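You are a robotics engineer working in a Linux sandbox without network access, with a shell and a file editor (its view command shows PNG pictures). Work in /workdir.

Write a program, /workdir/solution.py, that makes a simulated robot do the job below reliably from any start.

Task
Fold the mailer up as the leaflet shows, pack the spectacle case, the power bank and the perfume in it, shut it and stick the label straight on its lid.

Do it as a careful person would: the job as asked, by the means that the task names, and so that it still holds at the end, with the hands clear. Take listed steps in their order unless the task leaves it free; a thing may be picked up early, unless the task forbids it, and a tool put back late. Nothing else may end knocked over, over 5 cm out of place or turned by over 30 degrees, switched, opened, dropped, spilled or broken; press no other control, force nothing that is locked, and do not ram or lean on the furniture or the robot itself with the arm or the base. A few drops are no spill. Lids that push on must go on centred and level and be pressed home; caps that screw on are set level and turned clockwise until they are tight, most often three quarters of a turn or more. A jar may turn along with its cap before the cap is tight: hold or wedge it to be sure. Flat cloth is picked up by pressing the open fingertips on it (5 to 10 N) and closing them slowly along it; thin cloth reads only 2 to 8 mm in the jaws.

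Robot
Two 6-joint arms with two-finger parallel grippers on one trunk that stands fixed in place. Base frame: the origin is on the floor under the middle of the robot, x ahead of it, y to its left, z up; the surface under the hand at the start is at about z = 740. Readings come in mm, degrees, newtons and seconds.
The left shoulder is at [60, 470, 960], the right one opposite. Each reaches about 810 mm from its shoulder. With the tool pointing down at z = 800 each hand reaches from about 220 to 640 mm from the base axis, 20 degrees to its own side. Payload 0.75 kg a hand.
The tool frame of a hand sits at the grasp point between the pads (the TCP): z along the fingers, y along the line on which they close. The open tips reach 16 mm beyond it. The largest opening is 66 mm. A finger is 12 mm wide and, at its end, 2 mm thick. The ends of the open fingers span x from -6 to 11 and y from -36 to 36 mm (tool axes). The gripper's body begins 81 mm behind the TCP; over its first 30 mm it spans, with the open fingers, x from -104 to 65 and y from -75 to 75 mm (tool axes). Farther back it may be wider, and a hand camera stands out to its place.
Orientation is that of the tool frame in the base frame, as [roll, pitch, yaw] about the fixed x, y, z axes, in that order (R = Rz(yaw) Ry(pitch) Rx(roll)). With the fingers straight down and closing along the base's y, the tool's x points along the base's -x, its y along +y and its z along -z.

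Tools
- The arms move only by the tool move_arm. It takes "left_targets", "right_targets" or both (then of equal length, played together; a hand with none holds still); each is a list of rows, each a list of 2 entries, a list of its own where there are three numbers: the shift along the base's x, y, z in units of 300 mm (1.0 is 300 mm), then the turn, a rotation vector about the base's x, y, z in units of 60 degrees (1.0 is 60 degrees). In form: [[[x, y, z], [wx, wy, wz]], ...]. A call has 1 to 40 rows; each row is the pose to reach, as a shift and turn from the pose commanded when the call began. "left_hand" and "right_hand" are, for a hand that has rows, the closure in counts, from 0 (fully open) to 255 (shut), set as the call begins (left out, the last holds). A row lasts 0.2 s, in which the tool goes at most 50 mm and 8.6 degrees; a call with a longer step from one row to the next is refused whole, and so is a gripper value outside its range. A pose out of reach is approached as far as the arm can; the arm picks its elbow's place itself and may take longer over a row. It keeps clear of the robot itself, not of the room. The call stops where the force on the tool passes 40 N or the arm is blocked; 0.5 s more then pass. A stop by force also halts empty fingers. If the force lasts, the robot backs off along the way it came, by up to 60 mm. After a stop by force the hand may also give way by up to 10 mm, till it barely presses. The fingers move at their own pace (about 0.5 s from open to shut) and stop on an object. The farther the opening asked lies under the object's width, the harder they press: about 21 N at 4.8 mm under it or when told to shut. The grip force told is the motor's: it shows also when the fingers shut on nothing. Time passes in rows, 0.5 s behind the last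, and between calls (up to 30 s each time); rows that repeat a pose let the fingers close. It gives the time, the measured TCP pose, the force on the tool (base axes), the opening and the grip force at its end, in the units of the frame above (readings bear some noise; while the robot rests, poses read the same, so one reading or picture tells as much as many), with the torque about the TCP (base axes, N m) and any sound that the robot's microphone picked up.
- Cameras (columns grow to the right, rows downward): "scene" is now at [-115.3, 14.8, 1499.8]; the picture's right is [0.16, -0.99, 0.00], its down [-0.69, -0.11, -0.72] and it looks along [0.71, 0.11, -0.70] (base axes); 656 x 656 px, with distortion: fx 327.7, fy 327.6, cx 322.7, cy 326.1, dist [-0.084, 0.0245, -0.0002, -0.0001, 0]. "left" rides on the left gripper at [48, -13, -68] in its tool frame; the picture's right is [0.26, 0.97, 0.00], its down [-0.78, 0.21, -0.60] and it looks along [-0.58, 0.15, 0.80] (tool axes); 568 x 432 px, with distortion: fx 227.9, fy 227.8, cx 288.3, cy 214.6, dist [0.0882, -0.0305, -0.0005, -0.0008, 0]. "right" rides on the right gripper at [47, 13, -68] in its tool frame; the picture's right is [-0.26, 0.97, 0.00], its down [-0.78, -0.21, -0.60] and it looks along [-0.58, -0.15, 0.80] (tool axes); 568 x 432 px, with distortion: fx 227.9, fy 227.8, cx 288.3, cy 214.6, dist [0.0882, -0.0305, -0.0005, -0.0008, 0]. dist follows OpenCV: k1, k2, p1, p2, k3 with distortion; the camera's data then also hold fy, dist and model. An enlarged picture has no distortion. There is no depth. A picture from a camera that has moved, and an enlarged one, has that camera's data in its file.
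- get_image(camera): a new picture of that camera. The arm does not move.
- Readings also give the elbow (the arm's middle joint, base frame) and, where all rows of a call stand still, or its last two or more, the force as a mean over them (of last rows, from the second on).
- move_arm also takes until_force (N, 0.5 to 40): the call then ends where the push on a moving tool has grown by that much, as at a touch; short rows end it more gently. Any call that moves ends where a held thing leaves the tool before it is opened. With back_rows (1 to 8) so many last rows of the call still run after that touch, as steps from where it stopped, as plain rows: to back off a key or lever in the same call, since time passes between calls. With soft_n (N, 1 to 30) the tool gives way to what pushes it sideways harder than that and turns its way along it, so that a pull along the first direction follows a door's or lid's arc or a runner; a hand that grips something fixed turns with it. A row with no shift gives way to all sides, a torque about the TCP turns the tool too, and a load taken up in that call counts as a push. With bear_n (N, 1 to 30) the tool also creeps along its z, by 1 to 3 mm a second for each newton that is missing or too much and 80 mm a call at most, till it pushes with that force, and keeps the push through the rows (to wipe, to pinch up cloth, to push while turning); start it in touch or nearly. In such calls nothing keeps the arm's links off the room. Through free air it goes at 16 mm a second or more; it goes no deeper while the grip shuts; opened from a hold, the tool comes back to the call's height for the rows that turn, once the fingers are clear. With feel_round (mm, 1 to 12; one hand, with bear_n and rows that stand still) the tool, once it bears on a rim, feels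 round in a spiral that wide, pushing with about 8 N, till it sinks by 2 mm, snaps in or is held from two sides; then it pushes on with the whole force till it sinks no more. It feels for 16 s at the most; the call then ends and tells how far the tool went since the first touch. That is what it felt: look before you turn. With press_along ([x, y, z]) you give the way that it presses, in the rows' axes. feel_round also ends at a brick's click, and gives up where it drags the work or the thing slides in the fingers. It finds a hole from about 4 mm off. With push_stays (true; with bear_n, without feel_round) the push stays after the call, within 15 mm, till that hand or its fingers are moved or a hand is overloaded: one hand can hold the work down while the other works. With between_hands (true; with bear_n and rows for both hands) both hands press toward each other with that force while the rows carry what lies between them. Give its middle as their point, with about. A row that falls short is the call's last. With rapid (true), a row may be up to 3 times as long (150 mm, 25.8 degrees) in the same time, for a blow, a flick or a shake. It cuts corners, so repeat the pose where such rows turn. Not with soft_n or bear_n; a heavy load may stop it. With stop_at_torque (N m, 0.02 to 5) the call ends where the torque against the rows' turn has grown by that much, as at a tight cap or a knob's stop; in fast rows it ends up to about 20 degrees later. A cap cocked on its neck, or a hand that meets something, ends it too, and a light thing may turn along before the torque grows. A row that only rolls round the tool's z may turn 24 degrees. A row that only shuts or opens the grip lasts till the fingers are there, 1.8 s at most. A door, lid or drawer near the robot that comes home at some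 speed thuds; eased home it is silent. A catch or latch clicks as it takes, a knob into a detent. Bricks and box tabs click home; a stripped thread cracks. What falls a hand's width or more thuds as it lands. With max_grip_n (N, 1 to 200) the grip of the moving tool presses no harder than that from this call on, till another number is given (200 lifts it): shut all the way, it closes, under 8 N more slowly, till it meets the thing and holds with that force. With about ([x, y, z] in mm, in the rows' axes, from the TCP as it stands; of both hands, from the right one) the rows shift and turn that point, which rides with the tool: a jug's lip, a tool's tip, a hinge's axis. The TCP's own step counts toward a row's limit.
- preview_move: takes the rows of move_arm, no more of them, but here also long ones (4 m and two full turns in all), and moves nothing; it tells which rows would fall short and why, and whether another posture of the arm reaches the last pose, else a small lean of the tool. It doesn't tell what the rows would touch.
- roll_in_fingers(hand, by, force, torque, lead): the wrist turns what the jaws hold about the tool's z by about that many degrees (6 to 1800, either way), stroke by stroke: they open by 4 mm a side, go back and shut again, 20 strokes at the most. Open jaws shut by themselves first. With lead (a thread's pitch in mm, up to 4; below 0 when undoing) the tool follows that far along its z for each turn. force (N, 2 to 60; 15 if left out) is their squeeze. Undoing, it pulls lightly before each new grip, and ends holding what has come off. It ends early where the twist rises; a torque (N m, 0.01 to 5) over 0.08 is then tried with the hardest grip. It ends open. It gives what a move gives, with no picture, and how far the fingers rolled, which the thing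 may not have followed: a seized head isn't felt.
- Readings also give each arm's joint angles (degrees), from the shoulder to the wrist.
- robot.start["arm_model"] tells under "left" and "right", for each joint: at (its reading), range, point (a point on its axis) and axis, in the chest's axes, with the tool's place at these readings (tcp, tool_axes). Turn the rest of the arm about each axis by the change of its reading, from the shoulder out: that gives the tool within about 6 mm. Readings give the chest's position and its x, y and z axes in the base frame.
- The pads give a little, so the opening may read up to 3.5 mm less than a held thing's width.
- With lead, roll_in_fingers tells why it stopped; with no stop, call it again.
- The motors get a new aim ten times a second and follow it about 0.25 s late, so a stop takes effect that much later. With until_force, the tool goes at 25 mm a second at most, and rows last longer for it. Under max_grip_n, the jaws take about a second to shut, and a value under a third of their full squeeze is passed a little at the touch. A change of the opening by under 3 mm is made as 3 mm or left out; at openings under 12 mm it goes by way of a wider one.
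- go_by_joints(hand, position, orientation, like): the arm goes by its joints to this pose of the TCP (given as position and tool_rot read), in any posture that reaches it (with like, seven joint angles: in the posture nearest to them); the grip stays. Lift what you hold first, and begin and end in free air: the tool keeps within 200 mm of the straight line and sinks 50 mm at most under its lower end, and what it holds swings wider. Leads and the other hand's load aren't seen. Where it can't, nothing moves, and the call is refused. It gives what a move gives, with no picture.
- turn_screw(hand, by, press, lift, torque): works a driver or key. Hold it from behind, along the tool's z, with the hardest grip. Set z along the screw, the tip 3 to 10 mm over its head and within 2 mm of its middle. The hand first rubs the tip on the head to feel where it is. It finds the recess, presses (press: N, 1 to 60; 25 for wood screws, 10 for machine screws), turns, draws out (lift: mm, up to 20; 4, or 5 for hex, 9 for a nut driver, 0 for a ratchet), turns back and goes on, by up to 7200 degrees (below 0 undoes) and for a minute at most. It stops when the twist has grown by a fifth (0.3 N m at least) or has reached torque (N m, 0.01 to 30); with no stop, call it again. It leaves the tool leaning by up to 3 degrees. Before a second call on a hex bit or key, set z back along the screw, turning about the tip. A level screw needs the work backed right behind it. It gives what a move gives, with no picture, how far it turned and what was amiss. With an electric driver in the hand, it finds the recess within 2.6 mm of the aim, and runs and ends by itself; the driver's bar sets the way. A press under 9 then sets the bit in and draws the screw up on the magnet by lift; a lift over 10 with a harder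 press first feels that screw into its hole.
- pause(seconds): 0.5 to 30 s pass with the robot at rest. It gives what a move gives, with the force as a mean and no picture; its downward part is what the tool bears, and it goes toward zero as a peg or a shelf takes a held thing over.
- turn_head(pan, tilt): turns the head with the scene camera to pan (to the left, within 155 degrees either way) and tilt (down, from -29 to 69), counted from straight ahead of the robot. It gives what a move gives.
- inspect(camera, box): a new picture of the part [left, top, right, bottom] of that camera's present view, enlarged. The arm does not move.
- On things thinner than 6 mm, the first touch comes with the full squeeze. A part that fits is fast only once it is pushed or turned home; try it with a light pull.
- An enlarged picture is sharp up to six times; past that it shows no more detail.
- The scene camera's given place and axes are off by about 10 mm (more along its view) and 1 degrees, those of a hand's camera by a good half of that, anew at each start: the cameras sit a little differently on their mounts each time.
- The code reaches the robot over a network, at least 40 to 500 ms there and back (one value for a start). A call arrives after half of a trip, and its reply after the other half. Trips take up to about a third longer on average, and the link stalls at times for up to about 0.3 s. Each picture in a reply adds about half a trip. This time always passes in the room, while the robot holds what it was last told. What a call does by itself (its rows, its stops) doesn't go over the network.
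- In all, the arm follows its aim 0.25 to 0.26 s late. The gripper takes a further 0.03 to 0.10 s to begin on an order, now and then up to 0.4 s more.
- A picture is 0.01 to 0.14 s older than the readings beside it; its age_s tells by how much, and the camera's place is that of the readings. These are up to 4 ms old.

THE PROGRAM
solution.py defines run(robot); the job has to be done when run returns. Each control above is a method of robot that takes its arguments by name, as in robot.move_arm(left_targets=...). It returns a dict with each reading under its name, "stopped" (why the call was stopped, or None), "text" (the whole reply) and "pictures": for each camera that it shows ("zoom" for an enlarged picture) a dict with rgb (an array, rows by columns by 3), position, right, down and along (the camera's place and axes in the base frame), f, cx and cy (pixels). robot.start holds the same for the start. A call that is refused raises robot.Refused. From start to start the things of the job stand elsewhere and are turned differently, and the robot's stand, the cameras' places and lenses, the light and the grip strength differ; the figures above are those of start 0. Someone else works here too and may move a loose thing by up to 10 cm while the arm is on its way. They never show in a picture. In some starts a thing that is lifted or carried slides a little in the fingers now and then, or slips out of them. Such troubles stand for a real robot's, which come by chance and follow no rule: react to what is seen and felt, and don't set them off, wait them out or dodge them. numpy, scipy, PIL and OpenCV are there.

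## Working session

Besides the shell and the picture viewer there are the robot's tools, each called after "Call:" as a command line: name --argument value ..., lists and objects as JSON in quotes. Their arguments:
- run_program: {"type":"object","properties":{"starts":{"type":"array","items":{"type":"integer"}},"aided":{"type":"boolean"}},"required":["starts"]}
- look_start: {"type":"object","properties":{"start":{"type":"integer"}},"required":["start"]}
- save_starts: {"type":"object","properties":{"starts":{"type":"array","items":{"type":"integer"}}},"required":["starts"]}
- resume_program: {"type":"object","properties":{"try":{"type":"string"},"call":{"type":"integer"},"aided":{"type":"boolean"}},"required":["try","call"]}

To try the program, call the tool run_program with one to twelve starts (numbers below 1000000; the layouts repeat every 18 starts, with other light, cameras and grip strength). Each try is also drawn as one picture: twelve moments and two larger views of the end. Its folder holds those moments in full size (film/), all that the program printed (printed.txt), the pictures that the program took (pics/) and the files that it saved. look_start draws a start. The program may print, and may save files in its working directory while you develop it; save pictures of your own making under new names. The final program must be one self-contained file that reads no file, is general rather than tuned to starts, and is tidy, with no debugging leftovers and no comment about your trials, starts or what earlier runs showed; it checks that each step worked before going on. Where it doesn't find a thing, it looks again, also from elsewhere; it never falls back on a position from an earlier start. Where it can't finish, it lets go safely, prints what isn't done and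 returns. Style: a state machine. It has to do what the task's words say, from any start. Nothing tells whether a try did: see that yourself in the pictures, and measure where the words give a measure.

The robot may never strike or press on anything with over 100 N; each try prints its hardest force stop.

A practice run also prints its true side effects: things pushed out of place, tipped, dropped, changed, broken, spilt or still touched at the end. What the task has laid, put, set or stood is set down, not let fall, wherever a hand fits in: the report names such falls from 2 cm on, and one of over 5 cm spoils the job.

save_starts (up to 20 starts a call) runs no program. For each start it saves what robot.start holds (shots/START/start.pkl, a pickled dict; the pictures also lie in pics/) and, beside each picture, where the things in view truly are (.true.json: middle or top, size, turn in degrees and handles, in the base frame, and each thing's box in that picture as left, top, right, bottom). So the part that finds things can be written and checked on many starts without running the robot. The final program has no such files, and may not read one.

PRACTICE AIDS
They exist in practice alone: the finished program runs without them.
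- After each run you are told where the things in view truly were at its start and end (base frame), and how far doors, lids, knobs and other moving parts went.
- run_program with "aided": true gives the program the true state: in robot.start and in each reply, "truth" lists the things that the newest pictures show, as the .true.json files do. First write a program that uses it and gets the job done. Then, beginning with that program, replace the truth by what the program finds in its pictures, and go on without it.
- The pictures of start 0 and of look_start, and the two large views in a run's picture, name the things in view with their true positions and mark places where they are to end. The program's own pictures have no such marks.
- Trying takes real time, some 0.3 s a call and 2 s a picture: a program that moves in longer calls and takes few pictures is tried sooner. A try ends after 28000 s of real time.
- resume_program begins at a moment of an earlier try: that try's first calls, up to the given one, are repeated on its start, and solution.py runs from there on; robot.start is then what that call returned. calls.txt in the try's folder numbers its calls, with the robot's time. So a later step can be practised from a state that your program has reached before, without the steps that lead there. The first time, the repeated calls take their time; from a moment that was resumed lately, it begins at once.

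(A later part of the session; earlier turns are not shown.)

Call:
run_program --starts '[40,41,42,43,45,46,48,49,52,53]' --aided true

```text
start 40: the program ran to its end; ended at 1153 s after 675 calls; force stops 0; side effects: none; picture: runs/092_start40/film.png
truly, at the start (base frame, mm): mailer middle [301.0, 92.0, 741.0], turned -123.0 degrees; spectacle case middle [262.0, 385.0, 753.0], turned -46.0 degrees; mailer inside top [304.0, 90.0, 743.0], turned -123.0 degrees; power bank middle [494.0, 305.0, 750.0], turned 157.0 degrees; perfume middle [409.0, 397.0, 753.0], turned 144.0 degrees; label middle [434.0, -290.0, 815.0], turned -127.0 degrees; mailer right outer wall middle [230.0, -17.0, 741.0], turned to -0.0 degrees (shut 90.0, open 0.0); mailer right back ear middle [310.0, -58.0, 741.0], turned to 0.0 degrees (shut 90.0, open 0.0); mailer back wall middle [377.0, 43.0, 741.0], turned to -0.0 degrees (shut 90.0, open 0.0); mailer right wall top middle [211.0, -47.0, 741.0], turned to 0.0 degrees (shut 90.0, open 0.0); mailer front wall middle [225.0, 141.0, 741.0], turned to 0.0 degrees (shut 90.0, open 0.0); mailer right inner wall middle [193.0, -75.0, 741.0], turned to 0.0 degrees (shut 90.0, open 0.0); mailer right lid wing middle [392.0, -98.0, 741.0], turned to 0.0 degrees (shut 90.0, open 0.0); mailer lid middle [452.0, -5.0, 741.0], turned to -0.0 degrees (shut 90.0, open 0.0); mailer left inner wall middle [409.0, 259.0, 741.0], turned to 0.0 degrees (shut 90.0, open 0.0); mailer left back ear middle [441.0, 146.0, 741.0], turned to 0.0 degrees (shut 90.0, open 0.0)
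truly, at the end (base frame, mm): mailer middle [399.0, 21.0, 741.0], turned -90.0 degrees; label middle [397.0, 4.0, 804.0], turned -89.0 degrees; label feeder middle [474.0, -319.0, 777.0], turned -128.0 degrees; mailer left wall top middle [399.0, 116.0, 805.0], turned to 81.5 degrees (shut 90.0, open 0.0); facecloth middle [303.0, 784.0, 761.0], its own corners [[317.0, 780.0, 742.0], [295.0, 687.0, 743.0], [257.0, 658.0, 744.0], [269.0, 916.0, 743.0]], 29% lying open; mailer left outer wall middle [399.0, 120.0, 773.0], turned to 89.6 degrees (shut 90.0, open 0.0); mailer left inner wall middle [399.0, 113.0, 775.0], turned to 97.7 degrees (shut 90.0, open 0.0); mailer left lid wing middle [400.0, 107.0, 779.0], turned to 93.5 degrees (shut 90.0, open 0.0)
truly, parts that move: mailer right outer wall turns from 90 (shut) to 0 (open) degrees: -0 at the start, -4.4 to 90.4 on the way, 89.6 at the end; mailer right back ear turns from 90 (shut) to 0 (open) degrees: 0 at the start, -0.1 to 155 on the way, 89.5 at the end; mailer back wall turns from 90 (shut) to 0 (open) degrees: -0 at the start, -0 to 99.6 on the way, 90.8 at the end; mailer right wall top turns from 90 (shut) to 0 (open) degrees: 0 at the start, -0.5 to 99.6 on the way, 80.3 at the end; mailer front wall turns from 90 (shut) to 0 (open) degrees: 0 at the start, 0 to 161.4 on the way, 89.4 at the end; mailer right inner wall turns from 90 (shut) to 0 (open) degrees: 0 at the start, 0 to 108.6 on the way, 98.9 at the end; mailer right lid wing turns from 90 (shut) to 0 (open) degrees: 0 at the start, 0 to 172 on the way, 92.8 at the end; mailer lid turns from 90 (shut) to 0 (open) degrees: -0 at the start, -19 to 91.5 on the way, 91.5 at the end
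The mailer is folded, packed, shut and labelled.

start 41: the program ran to its end; ended at 993 s after 633 calls; force stops 0; side effects: none; picture: runs/092_start41/film.png
truly, at the start (base frame, mm): mailer middle [298.0, 5.0, 741.0], turned -68.0 degrees; spectacle case middle [339.0, 521.0, 753.0], turned 92.0 degrees; mailer inside top [302.0, 6.0, 743.0], turned -68.0 degrees; power bank middle [429.0, 335.0, 750.0], turned 102.0 degrees; perfume middle [271.0, 335.0, 753.0], turned -89.0 degrees; label middle [349.0, -356.0, 815.0], turned -51.0 degrees; mailer right outer wall middle [346.0, -116.0, 741.0], turned to -0.0 degrees (shut 90.0, open 0.0); mailer right back ear middle [426.0, -75.0, 741.0], turned to 0.0 degrees (shut 90.0, open 0.0); mailer back wall middle [383.0, 38.0, 741.0], turned to -0.0 degrees (shut 90.0, open 0.0); mailer right wall top middle [359.0, -148.0, 741.0], turned to 0.0 degrees (shut 90.0, open 0.0); mailer right front ear middle [260.0, -141.0, 741.0], turned to -0.0 degrees (shut 90.0, open 0.0); mailer front wall middle [214.0, -28.0, 741.0], turned to 0.0 degrees (shut 90.0, open 0.0); mailer right inner wall middle [372.0, -180.0, 741.0], turned to 0.0 degrees (shut 90.0, open 0.0); mailer right lid wing middle [506.0, -31.0, 741.0], turned to 0.0 degrees (shut 90.0, open 0.0); mailer lid middle [465.0, 71.0, 741.0], turned to -0.0 degrees (shut 90.0, open 0.0); mailer left lid wing middle [425.0, 174.0, 741.0], turned to 0.0 degrees (shut 90.0, open 0.0)
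truly, at the end (base frame, mm): mailer middle [383.0, 13.0, 741.0], turned -91.0 degrees; label middle [386.0, -4.0, 804.0], turned -92.0 degrees; label feeder middle [391.0, -322.0, 777.0], turned -49.0 degrees; facecloth middle [303.0, 734.0, 761.0], its own corners [[317.0, 730.0, 742.0], [295.0, 637.0, 743.0], [257.0, 608.0, 744.0], [269.0, 866.0, 743.0]], 29% lying open; mailer left wall top middle [386.0, 109.0, 805.0], turned to 84.1 degrees (shut 90.0, open 0.0); mailer left outer wall middle [386.0, 112.0, 773.0], turned to 89.6 degrees (shut 90.0, open 0.0); mailer left inner wall middle [386.0, 105.0, 774.0], turned to 95.2 degrees (shut 90.0, open 0.0); mailer left lid wing middle [386.0, 100.0, 779.0], turned to 90.3 degrees (shut 90.0, open 0.0)
truly, parts that move: mailer right outer wall turns from 90 (shut) to 0 (open) degrees: -0 at the start, -5.9 to 90.4 on the way, 89.6 at the end; mailer right back ear turns from 90 (shut) to 0 (open) degrees: 0 at the start, -1.4 to 155.7 on the way, 89.5 at the end; mailer back wall turns from 90 (shut) to 0 (open) degrees: -0 at the start, -0 to 99.3 on the way, 91.1 at the end; mailer right wall top turns from 90 (shut) to 0 (open) degrees: 0 at the start, -0.7 to 98.3 on the way, 80.9 at the end; mailer right front ear turns from 90 (shut) to 0 (open) degrees: -0 at the start, -78.8 to 158 on the way, 89.5 at the end; mailer front wall turns from 90 (shut) to 0 (open) degrees: 0 at the start, 0 to 161.5 on the way, 89.3 at the end; mailer right inner wall turns from 90 (shut) to 0 (open) degrees: 0 at the start, -0.1 to 109.4 on the way, 98.4 at the end; mailer right lid wing turns from 90 (shut) to 0 (open) degrees: 0 at the start, 0 to 172 on the way, 91.7 at the end
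The mailer is folded, packed, shut and labelled.

start 42: the program ran to its end; ended at 1178 s after 788 calls; force stops 0; side effects: none; picture: runs/092_start42/film.png
truly, at the start (base frame, mm): mailer middle [369.0, 126.0, 741.0], turned -71.0 degrees; spectacle case middle [462.0, 477.0, 753.0], turned -73.0 degrees; mailer inside top [373.0, 127.0, 743.0], turned -71.0 degrees; power bank middle [581.0, 508.0, 750.0], turned 36.0 degrees; perfume middle [414.0, 356.0, 753.0], turned 7.0 degrees; label middle [566.0, -286.0, 815.0], turned -59.0 degrees; mailer right front ear middle [324.0, -17.0, 741.0], turned to -0.0 degrees (shut 90.0, open 0.0); mailer left inner wall middle [306.0, 315.0, 741.0], turned to 0.0 degrees (shut 90.0, open 0.0); mailer left wall top middle [317.0, 282.0, 741.0], turned to 0.0 degrees (shut 90.0, open 0.0); mailer front wall middle [284.0, 97.0, 741.0], turned to 0.0 degrees (shut 90.0, open 0.0); mailer left outer wall middle [328.0, 249.0, 741.0], turned to -0.0 degrees (shut 90.0, open 0.0); mailer left back ear middle [415.0, 270.0, 741.0], turned to 0.0 degrees (shut 90.0, open 0.0); mailer right outer wall middle [411.0, 3.0, 741.0], turned to -0.0 degrees (shut 90.0, open 0.0); mailer right wall top middle [422.0, -30.0, 741.0], turned to 0.0 degrees (shut 90.0, open 0.0); mailer right inner wall middle [433.0, -62.0, 741.0], turned to 0.0 degrees (shut 90.0, open 0.0); mailer left lid wing middle [505.0, 288.0, 741.0], turned to 0.0 degrees (shut 90.0, open 0.0)
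truly, at the end (base frame, mm): mailer middle [388.0, 17.0, 741.0], turned -91.0 degrees; label middle [385.0, -2.0, 804.0], turned -91.0 degrees; mailer left wall top middle [391.0, 112.0, 805.0], turned to 80.6 degrees (shut 90.0, open 0.0); mailer left outer wall middle [391.0, 115.0, 773.0], turned to 89.6 degrees (shut 90.0, open 0.0); mailer left inner wall middle [391.0, 108.0, 775.0], turned to 98.6 degrees (shut 90.0, open 0.0); mailer left lid wing middle [392.0, 103.0, 779.0], turned to 91.3 degrees (shut 90.0, open 0.0)
truly, parts that move: mailer right front ear turns from 90 (shut) to 0 (open) degrees: -0 at the start, -78.9 to 159.9 on the way, 89.5 at the end; mailer left inner wall turns from 90 (shut) to 0 (open) degrees: 0 at the start, 0 to 109.1 on the way, 98.6 at the end; mailer left wall top turns from 90 (shut) to 0 (open) degrees: 0 at the start, 0 to 98.1 on the way, 80.6 at the end; mailer front wall turns from 90 (shut) to 0 (open) degrees: 0 at the start, 0 to 161.6 on the way, 89.4 at the end; mailer left outer wall turns from 90 (shut) to 0 (open) degrees: -0 at the start, -0 to 90.4 on the way, 89.6 at the end; mailer left back ear turns from 90 (shut) to 0 (open) degrees: 0 at the start, -0.9 to 157.2 on the way, 89.5 at the end; mailer right outer wall turns from 90 (shut) to 0 (open) degrees: -0 at the start, -5.4 to 90.4 on the way, 89.6 at the end; mailer right wall top turns from 90 (shut) to 0 (open) degrees: 0 at the start, -0.8 to 98.2 on the way, 80.3 at the end
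The mailer is folded, packed, shut and labelled.

start 43: the program ran to its end; ended at 1257 s after 631 calls; force stops 0; side effects: none; picture: runs/092_start43/film.png
truly, at the start (base frame, mm): mailer middle [281.0, 89.0, 741.0], turned -102.0 degrees; spectacle case middle [409.0, 370.0, 753.0], turned 28.0 degrees; mailer inside top [285.0, 88.0, 743.0], turned -102.0 degrees; power bank middle [546.0, 279.0, 750.0], turned -176.0 degrees; perfume middle [550.0, 370.0, 753.0], turned -109.0 degrees; label middle [240.0, -293.0, 815.0], turned -127.0 degrees; mailer right outer wall middle [253.0, -38.0, 741.0], turned to -0.0 degrees (shut 90.0, open 0.0); mailer right back ear middle [343.0, -49.0, 741.0], turned to 0.0 degrees (shut 90.0, open 0.0); mailer right wall top middle [246.0, -73.0, 741.0], turned to 0.0 degrees (shut 90.0, open 0.0); mailer back wall middle [369.0, 70.0, 741.0], turned to -0.0 degrees (shut 90.0, open 0.0); mailer right inner wall middle [239.0, -106.0, 741.0], turned to 0.0 degrees (shut 90.0, open 0.0); mailer front wall middle [193.0, 108.0, 741.0], turned to 0.0 degrees (shut 90.0, open 0.0); mailer right lid wing middle [434.0, -57.0, 741.0], turned to 0.0 degrees (shut 90.0, open 0.0); mailer lid middle [456.0, 51.0, 741.0], turned to -0.0 degrees (shut 90.0, open 0.0); mailer left outer wall middle [308.0, 216.0, 741.0], turned to -0.0 degrees (shut 90.0, open 0.0); mailer left back ear middle [393.0, 188.0, 741.0], turned to 0.0 degrees (shut 90.0, open 0.0)
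truly, at the end (base frame, mm): mailer middle [402.0, 16.0, 741.0], turned -91.0 degrees; spectacle case middle [392.0, 20.0, 780.0], turned -92.0 degrees; power bank middle [406.0, 48.0, 753.0], turned 179.0 degrees; perfume middle [405.0, -18.0, 756.0], turned -1.0 degrees; label middle [240.0, -293.0, 815.0], turned -127.0 degrees; label feeder middle [280.0, -323.0, 777.0], turned -127.0 degrees; mailer left lid wing middle [446.0, 100.0, 865.0], turned to 94.7 degrees (shut 90.0, open 0.0); mailer left wall top middle [405.0, 111.0, 805.0], turned to 74.7 degrees (shut 90.0, open 0.0); mailer left outer wall middle [405.0, 114.0, 773.0], turned to 89.8 degrees (shut 90.0, open 0.0); mailer left inner wall middle [405.0, 107.0, 775.0], turned to 104.4 degrees (shut 90.0, open 0.0); mailer left back ear middle [438.0, 110.0, 772.0], turned to 89.5 degrees (shut 90.0, open 0.0); mailer right lid wing middle [442.0, -69.0, 865.0], turned to 97.1 degrees (shut 90.0, open 0.0); mailer right wall top middle [400.0, -79.0, 805.0], turned to 80.4 degrees (shut 90.0, open 0.0); mailer right outer wall middle [400.0, -83.0, 773.0], turned to 89.6 degrees (shut 90.0, open 0.0); mailer right inner wall middle [400.0, -76.0, 775.0], turned to 98.9 degrees (shut 90.0, open 0.0); mailer tuck flap middle [453.0, 15.0, 939.0], turned to 49.2 degrees (shut 90.0, open 0.0)
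truly, parts that move: mailer right outer wall turns from 90 (shut) to 0 (open) degrees: -0 at the start, -6.2 to 90.4 on the way, 89.6 at the end; mailer right back ear turns from 90 (shut) to 0 (open) degrees: 0 at the start, -1.4 to 157.4 on the way, 89.5 at the end; mailer right wall top turns from 90 (shut) to 0 (open) degrees: 0 at the start, -0.4 to 99.5 on the way, 80.4 at the end; mailer back wall turns from 90 (shut) to 0 (open) degrees: -0 at the start, -0 to 100 on the way, 89.4 at the end; mailer right inner wall turns from 90 (shut) to 0 (open) degrees: 0 at the start, 0 to 109.3 on the way, 98.9 at the end; mailer front wall turns from 90 (shut) to 0 (open) degrees: 0 at the start, 0 to 161.5 on the way, 89.5 at the end; mailer right lid wing turns from 90 (shut) to 0 (open) degrees: 0 at the start, 0 to 172 on the way, 97.1 at the end; mailer lid turns from 90 (shut) to 0 (open) degrees: -0 at the start, -22.7 to 24.2 on the way, -4.7 at the end
Stopped, as the left hand does not reach. Not done: shut the lid, peel the label, lay the label, press the label on.

start 45: the program ran to its end; ended at 1148 s after 722 calls; force stops 0; side effects: none; picture: runs/092_start45/film.png
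truly, at the start (base frame, mm): mailer middle [307.0, 65.0, 741.0], turned -69.0 degrees; spectacle case middle [258.0, 424.0, 753.0], turned 137.0 degrees; mailer inside top [310.0, 66.0, 743.0], turned -69.0 degrees; power bank middle [503.0, 293.0, 750.0], turned -141.0 degrees; perfume middle [396.0, 395.0, 753.0], turned -116.0 degrees; label middle [423.0, -342.0, 815.0], turned -122.0 degrees; mailer front wall middle [222.0, 32.0, 741.0], turned to 0.0 degrees (shut 90.0, open 0.0); mailer right front ear middle [267.0, -80.0, 741.0], turned to -0.0 degrees (shut 90.0, open 0.0); mailer right outer wall middle [354.0, -56.0, 741.0], turned to -0.0 degrees (shut 90.0, open 0.0); mailer right wall top middle [366.0, -89.0, 741.0], turned to 0.0 degrees (shut 90.0, open 0.0); mailer back wall middle [391.0, 98.0, 741.0], turned to -0.0 degrees (shut 90.0, open 0.0); mailer right back ear middle [434.0, -16.0, 741.0], turned to 0.0 degrees (shut 90.0, open 0.0); mailer right inner wall middle [379.0, -121.0, 741.0], turned to 0.0 degrees (shut 90.0, open 0.0); mailer left outer wall middle [259.0, 186.0, 741.0], turned to -0.0 degrees (shut 90.0, open 0.0); mailer left back ear middle [346.0, 210.0, 741.0], turned to 0.0 degrees (shut 90.0, open 0.0); mailer left wall top middle [247.0, 219.0, 741.0], turned to 0.0 degrees (shut 90.0, open 0.0)
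truly, at the end (base frame, mm): mailer middle [384.0, 19.0, 741.0], turned -90.0 degrees; label middle [385.0, 4.0, 804.0], turned -90.0 degrees; label feeder middle [465.0, -368.0, 777.0], turned -122.0 degrees; facecloth middle [303.0, 734.0, 761.0], its own corners [[317.0, 730.0, 742.0], [295.0, 637.0, 743.0], [257.0, 608.0, 744.0], [269.0, 866.0, 743.0]], 29% lying open; mailer left wall top middle [384.0, 115.0, 805.0], turned to 83.5 degrees (shut 90.0, open 0.0); mailer left outer wall middle [384.0, 118.0, 773.0], turned to 89.6 degrees (shut 90.0, open 0.0); mailer left inner wall middle [384.0, 111.0, 774.0], turned to 95.8 degrees (shut 90.0, open 0.0); mailer left lid wing middle [385.0, 106.0, 779.0], turned to 92.0 degrees (shut 90.0, open 0.0); basket middle [505.0, 685.0, 756.0], turned -90.0 degrees; mailer right wall top middle [383.0, -76.0, 805.0], turned to 80.4 degrees (shut 90.0, open 0.0)
truly, parts that move: mailer front wall turns from 90 (shut) to 0 (open) degrees: 0 at the start, 0 to 161.5 on the way, 89.4 at the end; mailer right front ear turns from 90 (shut) to 0 (open) degrees: -0 at the start, -78.9 to 160.7 on the way, 89.5 at the end; mailer right outer wall turns from 90 (shut) to 0 (open) degrees: -0 at the start, -5.2 to 90.4 on the way, 89.6 at the end; mailer right wall top turns from 90 (shut) to 0 (open) degrees: 0 at the start, -0.6 to 98.5 on the way, 80.4 at the end; mailer back wall turns from 90 (shut) to 0 (open) degrees: -0 at the start, -0 to 97 on the way, 90.8 at the end; mailer right back ear turns from 90 (shut) to 0 (open) degrees: 0 at the start, -1.7 to 162.7 on the way, 89.5 at the end; mailer right inner wall turns from 90 (shut) to 0 (open) degrees: 0 at the start, 0 to 109.3 on the way, 98.8 at the end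; mailer left outer wall turns from 90 (shut) to 0 (open) degrees: -0 at the start, -0 to 90.4 on the way, 89.6 at the end
The mailer is folded, packed, shut and labelled.

start 46: the program ran to its end; ended at 1107 s after 653 calls; force stops 0; side effects: none; picture: runs/092_start46/film.png
truly, at the start (base frame, mm): mailer middle [291.0, 51.0, 741.0], turned -63.0 degrees; spectacle case middle [265.0, 437.0, 753.0], turned -57.0 degrees; mailer inside top [295.0, 52.0, 743.0], turned -63.0 degrees; power bank middle [524.0, 357.0, 750.0], turned 55.0 degrees; perfume middle [383.0, 372.0, 753.0], turned -74.0 degrees; label middle [314.0, -356.0, 815.0], turned -76.0 degrees; mailer front wall middle [210.0, 10.0, 741.0], turned to 0.0 degrees (shut 90.0, open 0.0); mailer right outer wall middle [349.0, -66.0, 741.0], turned to -0.0 degrees (shut 90.0, open 0.0); mailer back wall middle [372.0, 91.0, 741.0], turned to -0.0 degrees (shut 90.0, open 0.0); mailer right front ear middle [265.0, -98.0, 741.0], turned to -0.0 degrees (shut 90.0, open 0.0); mailer right wall top middle [365.0, -97.0, 741.0], turned to 0.0 degrees (shut 90.0, open 0.0); mailer right back ear middle [425.0, -18.0, 741.0], turned to 0.0 degrees (shut 90.0, open 0.0); mailer left outer wall middle [233.0, 167.0, 741.0], turned to -0.0 degrees (shut 90.0, open 0.0); mailer left back ear middle [317.0, 199.0, 741.0], turned to 0.0 degrees (shut 90.0, open 0.0); mailer right inner wall middle [380.0, -128.0, 741.0], turned to 0.0 degrees (shut 90.0, open 0.0); mailer left wall top middle [218.0, 198.0, 741.0], turned to 0.0 degrees (shut 90.0, open 0.0)
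truly, at the end (base frame, mm): mailer middle [369.0, 6.0, 741.0], turned -90.0 degrees; label middle [370.0, -9.0, 804.0], turned -89.0 degrees; label feeder middle [362.0, -343.0, 777.0], turned -77.0 degrees; facecloth middle [303.0, 734.0, 761.0], its own corners [[317.0, 730.0, 742.0], [295.0, 637.0, 743.0], [257.0, 608.0, 744.0], [269.0, 866.0, 743.0]], 29% lying open; mailer left wall top middle [369.0, 101.0, 805.0], turned to 81.4 degrees (shut 90.0, open 0.0); mailer left outer wall middle [369.0, 104.0, 773.0], turned to 89.6 degrees (shut 90.0, open 0.0); mailer right wall top middle [368.0, -89.0, 805.0], turned to 80.9 degrees (shut 90.0, open 0.0); mailer left inner wall middle [369.0, 97.0, 775.0], turned to 97.9 degrees (shut 90.0, open 0.0); mailer left lid wing middle [370.0, 92.0, 779.0], turned to 92.5 degrees (shut 90.0, open 0.0); basket middle [505.0, 685.0, 756.0], turned -90.0 degrees
truly, parts that move: mailer front wall turns from 90 (shut) to 0 (open) degrees: 0 at the start, 0 to 161.6 on the way, 89.4 at the end; mailer right outer wall turns from 90 (shut) to 0 (open) degrees: -0 at the start, -6.2 to 90.4 on the way, 89.6 at the end; mailer back wall turns from 90 (shut) to 0 (open) degrees: -0 at the start, -0 to 97.4 on the way, 90.8 at the end; mailer right front ear turns from 90 (shut) to 0 (open) degrees: -0 at the start, -78.9 to 160.9 on the way, 89.5 at the end; mailer right wall top turns from 90 (shut) to 0 (open) degrees: 0 at the start, -0.6 to 99.6 on the way, 80.9 at the end; mailer right back ear turns from 90 (shut) to 0 (open) degrees: 0 at the start, -1.6 to 161.6 on the way, 89.5 at the end; mailer left outer wall turns from 90 (shut) to 0 (open) degrees: -0 at the start, -0 to 90.5 on the way, 89.6 at the end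; mailer left back ear turns from 90 (shut) to 0 (open) degrees: 0 at the start, 0 to 163.7 on the way, 89.5 at the end
The mailer is folded, packed, shut and labelled.

start 48: the program ran to its end; ended at 1084 s after 591 calls; force stops 0; side effects: none; picture: runs/092_start48/film.png
truly, at the start (base frame, mm): mailer middle [276.0, -5.0, 741.0], turned -111.0 degrees; spectacle case middle [269.0, 399.0, 753.0], turned 73.0 degrees; mailer inside top [279.0, -7.0, 743.0], turned -111.0 degrees; power bank middle [377.0, 296.0, 750.0], turned -68.0 degrees; perfume middle [478.0, 317.0, 753.0], turned 19.0 degrees; label middle [338.0, -317.0, 815.0], turned -95.0 degrees; mailer back wall middle [360.0, -38.0, 741.0], turned to -0.0 degrees (shut 90.0, open 0.0); mailer right back ear middle [315.0, -151.0, 741.0], turned to 0.0 degrees (shut 90.0, open 0.0); mailer lid middle [443.0, -71.0, 741.0], turned to -0.0 degrees (shut 90.0, open 0.0); mailer right lid wing middle [403.0, -174.0, 741.0], turned to 0.0 degrees (shut 90.0, open 0.0); mailer right outer wall middle [228.0, -127.0, 741.0], turned to -0.0 degrees (shut 90.0, open 0.0); mailer left back ear middle [403.0, 75.0, 741.0], turned to 0.0 degrees (shut 90.0, open 0.0); mailer right wall top middle [216.0, -159.0, 741.0], turned to 0.0 degrees (shut 90.0, open 0.0); mailer left lid wing middle [483.0, 32.0, 741.0], turned to 0.0 degrees (shut 90.0, open 0.0); mailer front wall middle [192.0, 27.0, 741.0], turned to 0.0 degrees (shut 90.0, open 0.0); mailer left outer wall middle [323.0, 116.0, 741.0], turned to -0.0 degrees (shut 90.0, open 0.0)
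truly, at the end (base frame, mm): mailer middle [391.0, 14.0, 741.0], turned -91.0 degrees; spectacle case middle [382.0, 16.0, 780.0], turned 88.0 degrees; power bank middle [394.0, 43.0, 753.0], turned -1.0 degrees; perfume middle [392.0, -20.0, 756.0], turned 179.0 degrees; label middle [338.0, -317.0, 815.0], turned -95.0 degrees; label feeder middle [388.0, -321.0, 777.0], turned -95.0 degrees; mailer left lid wing middle [433.0, 98.0, 864.0], turned to 93.7 degrees (shut 90.0, open 0.0); mailer left wall top middle [393.0, 109.0, 805.0], turned to 80.7 degrees (shut 90.0, open 0.0); mailer left outer wall middle [393.0, 112.0, 773.0], turned to 89.6 degrees (shut 90.0, open 0.0); mailer left inner wall middle [393.0, 105.0, 775.0], turned to 98.6 degrees (shut 90.0, open 0.0); mailer left back ear middle [426.0, 108.0, 772.0], turned to 89.5 degrees (shut 90.0, open 0.0); mailer right lid wing middle [429.0, -72.0, 864.0], turned to 95.9 degrees (shut 90.0, open 0.0); mailer right wall top middle [389.0, -81.0, 805.0], turned to 79.9 degrees (shut 90.0, open 0.0); mailer right outer wall middle [388.0, -85.0, 773.0], turned to 89.6 degrees (shut 90.0, open 0.0); mailer right front ear middle [356.0, -80.0, 772.0], turned to 89.5 degrees (shut 90.0, open 0.0); mailer right inner wall middle [389.0, -78.0, 775.0], turned to 99.4 degrees (shut 90.0, open 0.0)
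truly, parts that move: mailer back wall turns from 90 (shut) to 0 (open) degrees: -0 at the start, -0 to 99 on the way, 89.9 at the end; mailer right back ear turns from 90 (shut) to 0 (open) degrees: 0 at the start, -0.4 to 159.9 on the way, 89.5 at the end; mailer lid turns from 90 (shut) to 0 (open) degrees: -0 at the start, -22.8 to 22.9 on the way, -4.1 at the end; mailer right lid wing turns from 90 (shut) to 0 (open) degrees: 0 at the start, 0 to 172 on the way, 95.9 at the end; mailer right outer wall turns from 90 (shut) to 0 (open) degrees: -0 at the start, -4.9 to 90.4 on the way, 89.6 at the end; mailer left back ear turns from 90 (shut) to 0 (open) degrees: 0 at the start, 0 to 169.3 on the way, 89.5 at the end; mailer right wall top turns from 90 (shut) to 0 (open) degrees: 0 at the start, -0.5 to 93.1 on the way, 79.9 at the end; mailer left lid wing turns from 90 (shut) to 0 (open) degrees: 0 at the start, -2.3 to 172 on the way, 93.7 at the end
Stopped, as the left hand does not reach. Not done: shut the lid, peel the label, lay the label, press the label on.

start 49: the program ran to its end; ended at 1290 s after 699 calls; force stops 0; side effects: none; picture: runs/092_start49/film.png
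truly, at the start (base frame, mm): mailer middle [326.0, -33.0, 741.0], turned -72.0 degrees; spectacle case middle [337.0, 348.0, 753.0], turned 132.0 degrees; mailer inside top [330.0, -32.0, 743.0], turned -72.0 degrees; power bank middle [473.0, 287.0, 750.0], turned -10.0 degrees; perfume middle [461.0, 375.0, 753.0], turned 42.0 degrees; label middle [500.0, -374.0, 815.0], turned -80.0 degrees; mailer front wall middle [241.0, -62.0, 741.0], turned to 0.0 degrees (shut 90.0, open 0.0); mailer right front ear middle [280.0, -177.0, 741.0], turned to -0.0 degrees (shut 90.0, open 0.0); mailer right outer wall middle [368.0, -157.0, 741.0], turned to -0.0 degrees (shut 90.0, open 0.0); mailer back wall middle [413.0, -5.0, 741.0], turned to -0.0 degrees (shut 90.0, open 0.0); mailer left front ear middle [204.0, 53.0, 741.0], turned to -0.0 degrees (shut 90.0, open 0.0); mailer left outer wall middle [285.0, 90.0, 741.0], turned to -0.0 degrees (shut 90.0, open 0.0); mailer right wall top middle [379.0, -190.0, 741.0], turned to 0.0 degrees (shut 90.0, open 0.0); mailer right back ear middle [449.0, -120.0, 741.0], turned to 0.0 degrees (shut 90.0, open 0.0); mailer left wall top middle [274.0, 123.0, 741.0], turned to 0.0 degrees (shut 90.0, open 0.0); mailer left back ear middle [373.0, 110.0, 741.0], turned to 0.0 degrees (shut 90.0, open 0.0)
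truly, at the end (base frame, mm): label middle [500.0, -374.0, 815.0], turned -80.0 degrees; mailer left wall top middle [390.0, 112.0, 805.0], turned to 81.9 degrees (shut 90.0, open 0.0); label feeder middle [549.0, -365.0, 777.0], turned -80.0 degrees; mailer left outer wall middle [390.0, 115.0, 773.0], turned to 89.6 degrees (shut 90.0, open 0.0); mailer left inner wall middle [390.0, 108.0, 774.0], turned to 97.4 degrees (shut 90.0, open 0.0); mailer right wall top middle [388.0, -78.0, 805.0], turned to 81.2 degrees (shut 90.0, open 0.0); mailer right outer wall middle [388.0, -82.0, 773.0], turned to 89.6 degrees (shut 90.0, open 0.0); mailer right inner wall middle [388.0, -75.0, 775.0], turned to 98.1 degrees (shut 90.0, open 0.0); mailer right lid wing middle [389.0, -69.0, 779.0], turned to 92.7 degrees (shut 90.0, open 0.0); mailer lid middle [390.0, 17.0, 802.0], turned to 91.4 degrees (shut 90.0, open 0.0); mailer front wall middle [330.0, 17.0, 773.0], turned to 89.4 degrees (shut 90.0, open 0.0); mailer back wall middle [448.0, 16.0, 773.0], turned to 90.8 degrees (shut 90.0, open 0.0); lamp leaflet middle [776.0, -230.0, 873.0], turned 90.0 degrees; mailer leaflet middle [793.0, 213.0, 873.0], turned -90.0 degrees
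truly, parts that move: mailer front wall turns from 90 (shut) to 0 (open) degrees: 0 at the start, 0 to 161.3 on the way, 89.4 at the end; mailer right front ear turns from 90 (shut) to 0 (open) degrees: -0 at the start, -78.1 to 161.9 on the way, 89.5 at the end; mailer right outer wall turns from 90 (shut) to 0 (open) degrees: -0 at the start, -5.7 to 90.4 on the way, 89.6 at the end; mailer back wall turns from 90 (shut) to 0 (open) degrees: -0 at the start, -0 to 97.2 on the way, 90.8 at the end; mailer left front ear turns from 90 (shut) to 0 (open) degrees: -0 at the start, -78.1 to 162.1 on the way, 89.5 at the end; mailer left outer wall turns from 90 (shut) to 0 (open) degrees: -0 at the start, -1.2 to 90.5 on the way, 89.6 at the end; mailer right wall top turns from 90 (shut) to 0 (open) degrees: 0 at the start, -0.7 to 98.9 on the way, 81.2 at the end; mailer right back ear turns from 90 (shut) to 0 (open) degrees: 0 at the start, -0.4 to 159.3 on the way, 89.5 at the end
Stopped, as the label is not in the hand. Not done: lay the label, press the label on.

start 52: the program ran to its end; ended at 1250 s after 693 calls; force stops 0; side effects: none; picture: runs/092_start52/film.png
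truly, at the start (base frame, mm): mailer middle [349.0, 13.0, 741.0], turned -66.0 degrees; spectacle case middle [306.0, 339.0, 753.0], turned 79.0 degrees; mailer inside top [353.0, 15.0, 743.0], turned -66.0 degrees; power bank middle [329.0, 466.0, 750.0], turned -4.0 degrees; perfume middle [436.0, 431.0, 753.0], turned 30.0 degrees; label middle [488.0, -305.0, 815.0], turned -113.0 degrees; mailer front wall middle [267.0, -23.0, 741.0], turned to 0.0 degrees (shut 90.0, open 0.0); mailer right outer wall middle [402.0, -106.0, 741.0], turned to -0.0 degrees (shut 90.0, open 0.0); mailer right front ear middle [316.0, -134.0, 741.0], turned to -0.0 degrees (shut 90.0, open 0.0); mailer right wall top middle [416.0, -138.0, 741.0], turned to 0.0 degrees (shut 90.0, open 0.0); mailer back wall middle [432.0, 50.0, 741.0], turned to -0.0 degrees (shut 90.0, open 0.0); mailer right back ear middle [480.0, -62.0, 741.0], turned to 0.0 degrees (shut 90.0, open 0.0); mailer right inner wall middle [429.0, -169.0, 741.0], turned to 0.0 degrees (shut 90.0, open 0.0); mailer left outer wall middle [297.0, 132.0, 741.0], turned to -0.0 degrees (shut 90.0, open 0.0); mailer left front ear middle [219.0, 88.0, 741.0], turned to -0.0 degrees (shut 90.0, open 0.0); mailer left back ear middle [382.0, 160.0, 741.0], turned to 0.0 degrees (shut 90.0, open 0.0)
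truly, at the end (base frame, mm): mailer middle [386.0, 18.0, 741.0], turned -89.0 degrees; label middle [387.0, 2.0, 804.0], turned -89.0 degrees; label feeder middle [535.0, -323.0, 777.0], turned -113.0 degrees; facecloth middle [353.0, 734.0, 761.0], its own corners [[367.0, 730.0, 742.0], [345.0, 637.0, 743.0], [307.0, 608.0, 744.0], [319.0, 865.0, 743.0]], 29% lying open; mailer left wall top middle [384.0, 113.0, 805.0], turned to 79.6 degrees (shut 90.0, open 0.0); mailer left outer wall middle [384.0, 117.0, 773.0], turned to 89.7 degrees (shut 90.0, open 0.0); mailer left inner wall middle [384.0, 110.0, 775.0], turned to 99.6 degrees (shut 90.0, open 0.0); mailer left lid wing middle [385.0, 104.0, 779.0], turned to 93.0 degrees (shut 90.0, open 0.0)
truly, parts that move: mailer front wall turns from 90 (shut) to 0 (open) degrees: 0 at the start, 0 to 161.5 on the way, 89.4 at the end; mailer right outer wall turns from 90 (shut) to 0 (open) degrees: -0 at the start, -5 to 90.4 on the way, 89.6 at the end; mailer right front ear turns from 90 (shut) to 0 (open) degrees: -0 at the start, -78.9 to 161.2 on the way, 89.5 at the end; mailer right wall top turns from 90 (shut) to 0 (open) degrees: 0 at the start, -0.7 to 99.4 on the way, 80.9 at the end; mailer back wall turns from 90 (shut) to 0 (open) degrees: -0 at the start, -0 to 95.9 on the way, 90.9 at the end; mailer right back ear turns from 90 (shut) to 0 (open) degrees: 0 at the start, -1 to 162 on the way, 89.5 at the end; mailer right inner wall turns from 90 (shut) to 0 (open) degrees: 0 at the start, -0.2 to 104.3 on the way, 98.4 at the end; mailer left outer wall turns from 90 (shut) to 0 (open) degrees: -0 at the start, -0.3 to 90.5 on the way, 89.7 at the end
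The mailer is folded, packed, shut and labelled.

start 53: the program ran to its end; ended at 498 s after 320 calls; force stops 0; side effects: none; picture: runs/092_start53/film.png
truly, at the start (base frame, mm): mailer middle [318.0, -25.0, 741.0], turned -108.0 degrees; spectacle case middle [269.0, 387.0, 753.0], turned 93.0 degrees; mailer inside top [322.0, -26.0, 743.0], turned -108.0 degrees; power bank middle [475.0, 304.0, 750.0], turned -125.0 degrees; perfume middle [415.0, 458.0, 753.0], turned -27.0 degrees; label middle [471.0, -312.0, 815.0], turned -54.0 degrees; mailer front wall middle [233.0, 3.0, 741.0], turned to 0.0 degrees (shut 90.0, open 0.0); mailer right outer wall middle [278.0, -148.0, 741.0], turned to -0.0 degrees (shut 90.0, open 0.0); mailer right front ear middle [196.0, -112.0, 741.0], turned to -0.0 degrees (shut 90.0, open 0.0); mailer back wall middle [405.0, -54.0, 741.0], turned to -0.0 degrees (shut 90.0, open 0.0); mailer right wall top middle [267.0, -182.0, 741.0], turned to 0.0 degrees (shut 90.0, open 0.0); mailer right back ear middle [365.0, -168.0, 741.0], turned to 0.0 degrees (shut 90.0, open 0.0); mailer left outer wall middle [359.0, 98.0, 741.0], turned to -0.0 degrees (shut 90.0, open 0.0); mailer left front ear middle [272.0, 118.0, 741.0], turned to -0.0 degrees (shut 90.0, open 0.0); mailer right inner wall middle [256.0, -214.0, 741.0], turned to 0.0 degrees (shut 90.0, open 0.0); mailer left back ear middle [441.0, 62.0, 741.0], turned to 0.0 degrees (shut 90.0, open 0.0)
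truly, at the end (base frame, mm): mailer middle [394.0, -44.0, 741.0], turned -112.0 degrees; spectacle case middle [269.0, 387.0, 753.0], turned 93.0 degrees; mailer inside top [398.0, -45.0, 743.0], turned -112.0 degrees; power bank middle [475.0, 304.0, 750.0], turned -125.0 degrees; perfume middle [415.0, 458.0, 753.0], turned -27.0 degrees; label middle [471.0, -312.0, 815.0], turned -54.0 degrees; mailer right lid wing middle [484.0, -199.0, 830.0], turned to 1.4 degrees (shut 90.0, open 0.0); mailer right inner wall middle [320.0, -228.0, 742.0], turned to -0.0 degrees (shut 90.0, open 0.0); label feeder middle [512.0, -283.0, 777.0], turned -54.0 degrees; mailer right back ear middle [415.0, -159.0, 781.0], turned to 81.0 degrees (shut 90.0, open 0.0); mailer right wall top middle [332.0, -196.0, 742.0], turned to 0.2 degrees (shut 90.0, open 0.0); mailer right outer wall middle [345.0, -164.0, 742.0], turned to 0.0 degrees (shut 90.0, open 0.0); mailer right front ear middle [327.0, -121.0, 772.0], turned to 85.8 degrees (shut 90.0, open 0.0); mailer left inner wall middle [445.0, 83.0, 828.0], turned to 1.3 degrees (shut 90.0, open 0.0); mailer left wall top middle [446.0, 84.0, 794.0], turned to 39.8 degrees (shut 90.0, open 0.0); mailer lid middle [525.0, -96.0, 829.0], turned to 7.4 degrees (shut 90.0, open 0.0)
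truly, parts that move: mailer front wall turns from 90 (shut) to 0 (open) degrees: 0 at the start, 0 to 161.2 on the way, 89.7 at the end; mailer right outer wall turns from 90 (shut) to 0 (open) degrees: -0 at the start, -0 to 1.2 on the way, 0 at the end; mailer right front ear turns from 90 (shut) to 0 (open) degrees: -0 at the start, -77.8 to 156.4 on the way, 85.8 at the end; mailer back wall turns from 90 (shut) to 0 (open) degrees: -0 at the start, -0 to 100.2 on the way, 43.4 at the end; mailer right wall top turns from 90 (shut) to 0 (open) degrees: 0 at the start, 0 to 0.3 on the way, 0.2 at the end; mailer right back ear turns from 90 (shut) to 0 (open) degrees: 0 at the start, -1.4 to 156.1 on the way, 81 at the end; mailer left outer wall turns from 90 (shut) to 0 (open) degrees: -0 at the start, -0 to 91.3 on the way, 90.9 at the end; mailer left front ear turns from 90 (shut) to 0 (open) degrees: -0 at the start, -77.8 to 159.5 on the way, 86.7 at the end
Stopped, as the left hand does not reach. Not done: roll the left wall, raise the right flap, roll the right wall, place the mailer, pack the power bank, pack the perfume, pack the spectacle case, fold the left wing, fold the right wing, fold the tuck, shut the lid, peel the label, lay the label, press the label on.
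```

```bash
cd /workdir/dev; for s in 40 41 42 43 45 46 48 49 52 53; do echo "== $s"; grep -h "TROUBLE\|STOP" ../runs/092_start$s/out.txt | grep -v "held thing" | cut -c1-150; done; for s in 43 48; do echo == $s; sed 's/[a-z]*=[-0-9]*? //g' ../runs/092_start$s/out.txt | awk '/## [0-9]+ fold the tuck/{p=1} p' | cut -c1-170 | head -16; done; echo == 53; sed 's/[a-z]*=[-0-9]*? //g' ../runs/092_start53/out.txt | awk '/## [0-9]+ roll the left/{p=1} p' | cut -c1-170 | head -16; grep stand ../runs/092_start53/out.txt
```

```text
== 40
== 41
== 42
TROUBLE fold the left back ear: the left back ear crease stands at 2 degrees
== 43
TROUBLE roll the left wall: the left wall's tabs do not click
TROUBLE shut the lid: the left hand does not reach
TROUBLE shut the lid: the left hand does not reach
== 45
== 46
== 48
TROUBLE shut the lid: the left hand does not reach
TROUBLE shut the lid: the left hand does not reach
== 49
TROUBLE lay the label: the label is not in the hand
TROUBLE lay the label: the label is not in the hand
== 52
== 53
TROUBLE roll the left wall: the left hand does not reach
TROUBLE roll the left wall: the left hand does not reach
== 43
## 22 fold the tuck 1173.7 lbe=90 lfe=90 liw=104 llw=95 low=90 lwt=75 rlw=97 row=90 rwt=80 tf=-1?
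   rolled 92 l [ 37.1  66.2 182.3] F [-1.2  0.7 -0.3] g 2.0 fw=90 llw=95 lwt=75 lid=-2 rbe=90 riw=99 rlw=97 row=90 rwt=80 tf=93 [402.  16.  -1.] t 0
   see 93 [401.5  16.6  -1.8] [-0.5  0.6 -0.5] 0.000 lid=-5/-5 tuck=57/49 tilt 0
## checkpoint 23 606 1209.8
## 23 shut the lid 1209.8 bw=89 fw=90 llw=95 lwt=75 lid=-5 rbe=90 riw=99 rlw=97 row=90 rwt=80 tf=49?
TROUBLE shut the lid: the left hand does not reach
   trouble 94 l [ 48.7 139.5 202.4] F [ 2.8 -0.3 -2.6] g 15.9 bw=89 fw=90 llw=95 lwt=75 lid=-5 rbe=90 riw=99 rlw=97 row=90 rwt=80 [402.  16.  -1.] t 0
   see 95 [402.7  16.4  -1.7] [ 0.7  0.4 -0.2] 0.000 lid=-5/-5? tuck=56/49? tilt 0
## checkpoint 24 618 1230.5
## 24 shut the lid 1230.5 lbe=90 lfe=90 liw=104 llw=95 low=90 lwt=75 rlw=97 row=90 rwt=80 tf=49?
TROUBLE shut the lid: the left hand does not reach
   trouble 96 l [-30.  283.5 160. ] F [ 2.3 -0.2 -0.8] g 15.9 bw=89 fw=90 lwt=75 lid=-5 rbe=90 riw=99 rlw=97 row=90 rwt=80 tf=49 [402.  16.  -1.] t 0
END shut the lid lbe=90 lfe=90 liw=104 llw=95 low=90 lwt=75 rlw=97 row=90 rwt=80 tf=49?
real 1986 robot 1256.7 calls 631
== 48
## 21 fold the tuck 1009.4 lbe=90 lfe=90 liw=99 llw=94 low=90 lwt=81 rlw=96 row=90 rwt=80 tf=-1?
   rolled 88 l [ 35.2  66.7 181.9] F [-1.2  0.7  2.2] g 2.0 fw=90 llw=94 lwt=81 lid=1 rbe=90 rfe=90 riw=99 rlw=96 row=90 rwt=80 tf=90 [390.  14.  -2.] t 0
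   see 89 [394.8  19.4  -1.3] [4.8 5.4 1.1] 0.000 lid=-3/-4 tuck=56/47? tilt 0
## checkpoint 22 566 1041.7
## 22 shut the lid 1041.7 bw=90 fw=90 llw=94 lwt=81 lid=-4 rbe=90 riw=99 rlw=96 row=90 rwt=80 tf=47?
TROUBLE shut the lid: the left hand does not reach
   trouble 90 l [ 45.9 136.9 202.3] F [ 3.8 -1.2 -3.2] g 15.6 bw=90 fw=90 llw=94 lwt=81 lid=-4 rbe=90 rfe=90 riw=99 rlw=96 row=90 rwt=80 [390.  14.  -2.] t 0
   see 91 [395.8  19.7  -0.7] [4.8 5.7 0.8] 0.000 lid=-4/-4? tuck=56/47? tilt 0
## checkpoint 23 578 1060.5
## 23 shut the lid 1060.5 lbe=90 lfe=90 liw=99 llw=94 low=90 lwt=81 rlw=96 row=90 rwt=80 tf=47?
TROUBLE shut the lid: the left hand does not reach
   trouble 92 l [-25.1 281.2 162.3] F [ 2.2 -0.8 -0.1] g 15.6 bw=90 fw=90 llw=94 lid=-4 rbe=90 rfe=90 riw=99 rlw=96 row=90 rwt=80 tf=47 [391.  14.  -1.] t 0
END shut the lid lbe=90 lfe=90 liw=99 llw=94 low=90 lwt=81 rlw=96 row=90 rwt=80 tf=47?
real 1659 robot 1083.8 calls 591
== 53
## 12 roll the left wall 460.5 bw=46 liw=2 lwt=40 lid=6 rbe=88 rfe=86 rlw=1
   drawn r [22.2 97.  20.2] F [-1.1 -1.1 20.6] g 2.0
TROUBLE roll the left wall: the left hand does not reach
   trouble 51 l [ -5.1 -26.3 204.5] F [-3.5  3.4 -1. ] g 0.0 bw=92 fw=90 llw=-4 lid=4 rbe=86 rfe=86 rlw=1 [393. -42. -20.] t 0
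   see 52 [393.5 -38.4 -20. ] [-0.5  3.6  0.5] 0.000 back=93/92 left outer=51/91? left top=40/40? left inner=-1/1? tilt 0
## checkpoint 13 307 475.5
## 13 roll the left wall 475.5 bw=92 fw=90 lbe=88 lid=4 rbe=86 rlw=1
   drawn r [24.  96.6 19.8] F [ 2.  -1.3 17.3] g 2.0
TROUBLE roll the left wall: the left hand does not reach
   trouble 53 l [ -3.8 -26.9 207. ] F [-4.2  2.2 -0.2] g 0.0 bw=92 fw=90 llw=-5 lid=4 rbe=86 rlw=1 [395. -44. -22.] t 0
END roll the left wall lfe=87 liw=1 lwt=40 lid=7 rbe=81 rlw=1
real 804 robot 498.4 calls 320
   stand back wall [315.   0. 740.] 38.2
   stand front wall [414.  25. 740.] 2.0
   stand left side [390. -30. 740.] 18.1
   stand right flap [390. 140. 740.] 11.7
   stand right roll [390.  75. 740.] 18.5
   stand packing [380.  20. 740.] 106.4
```

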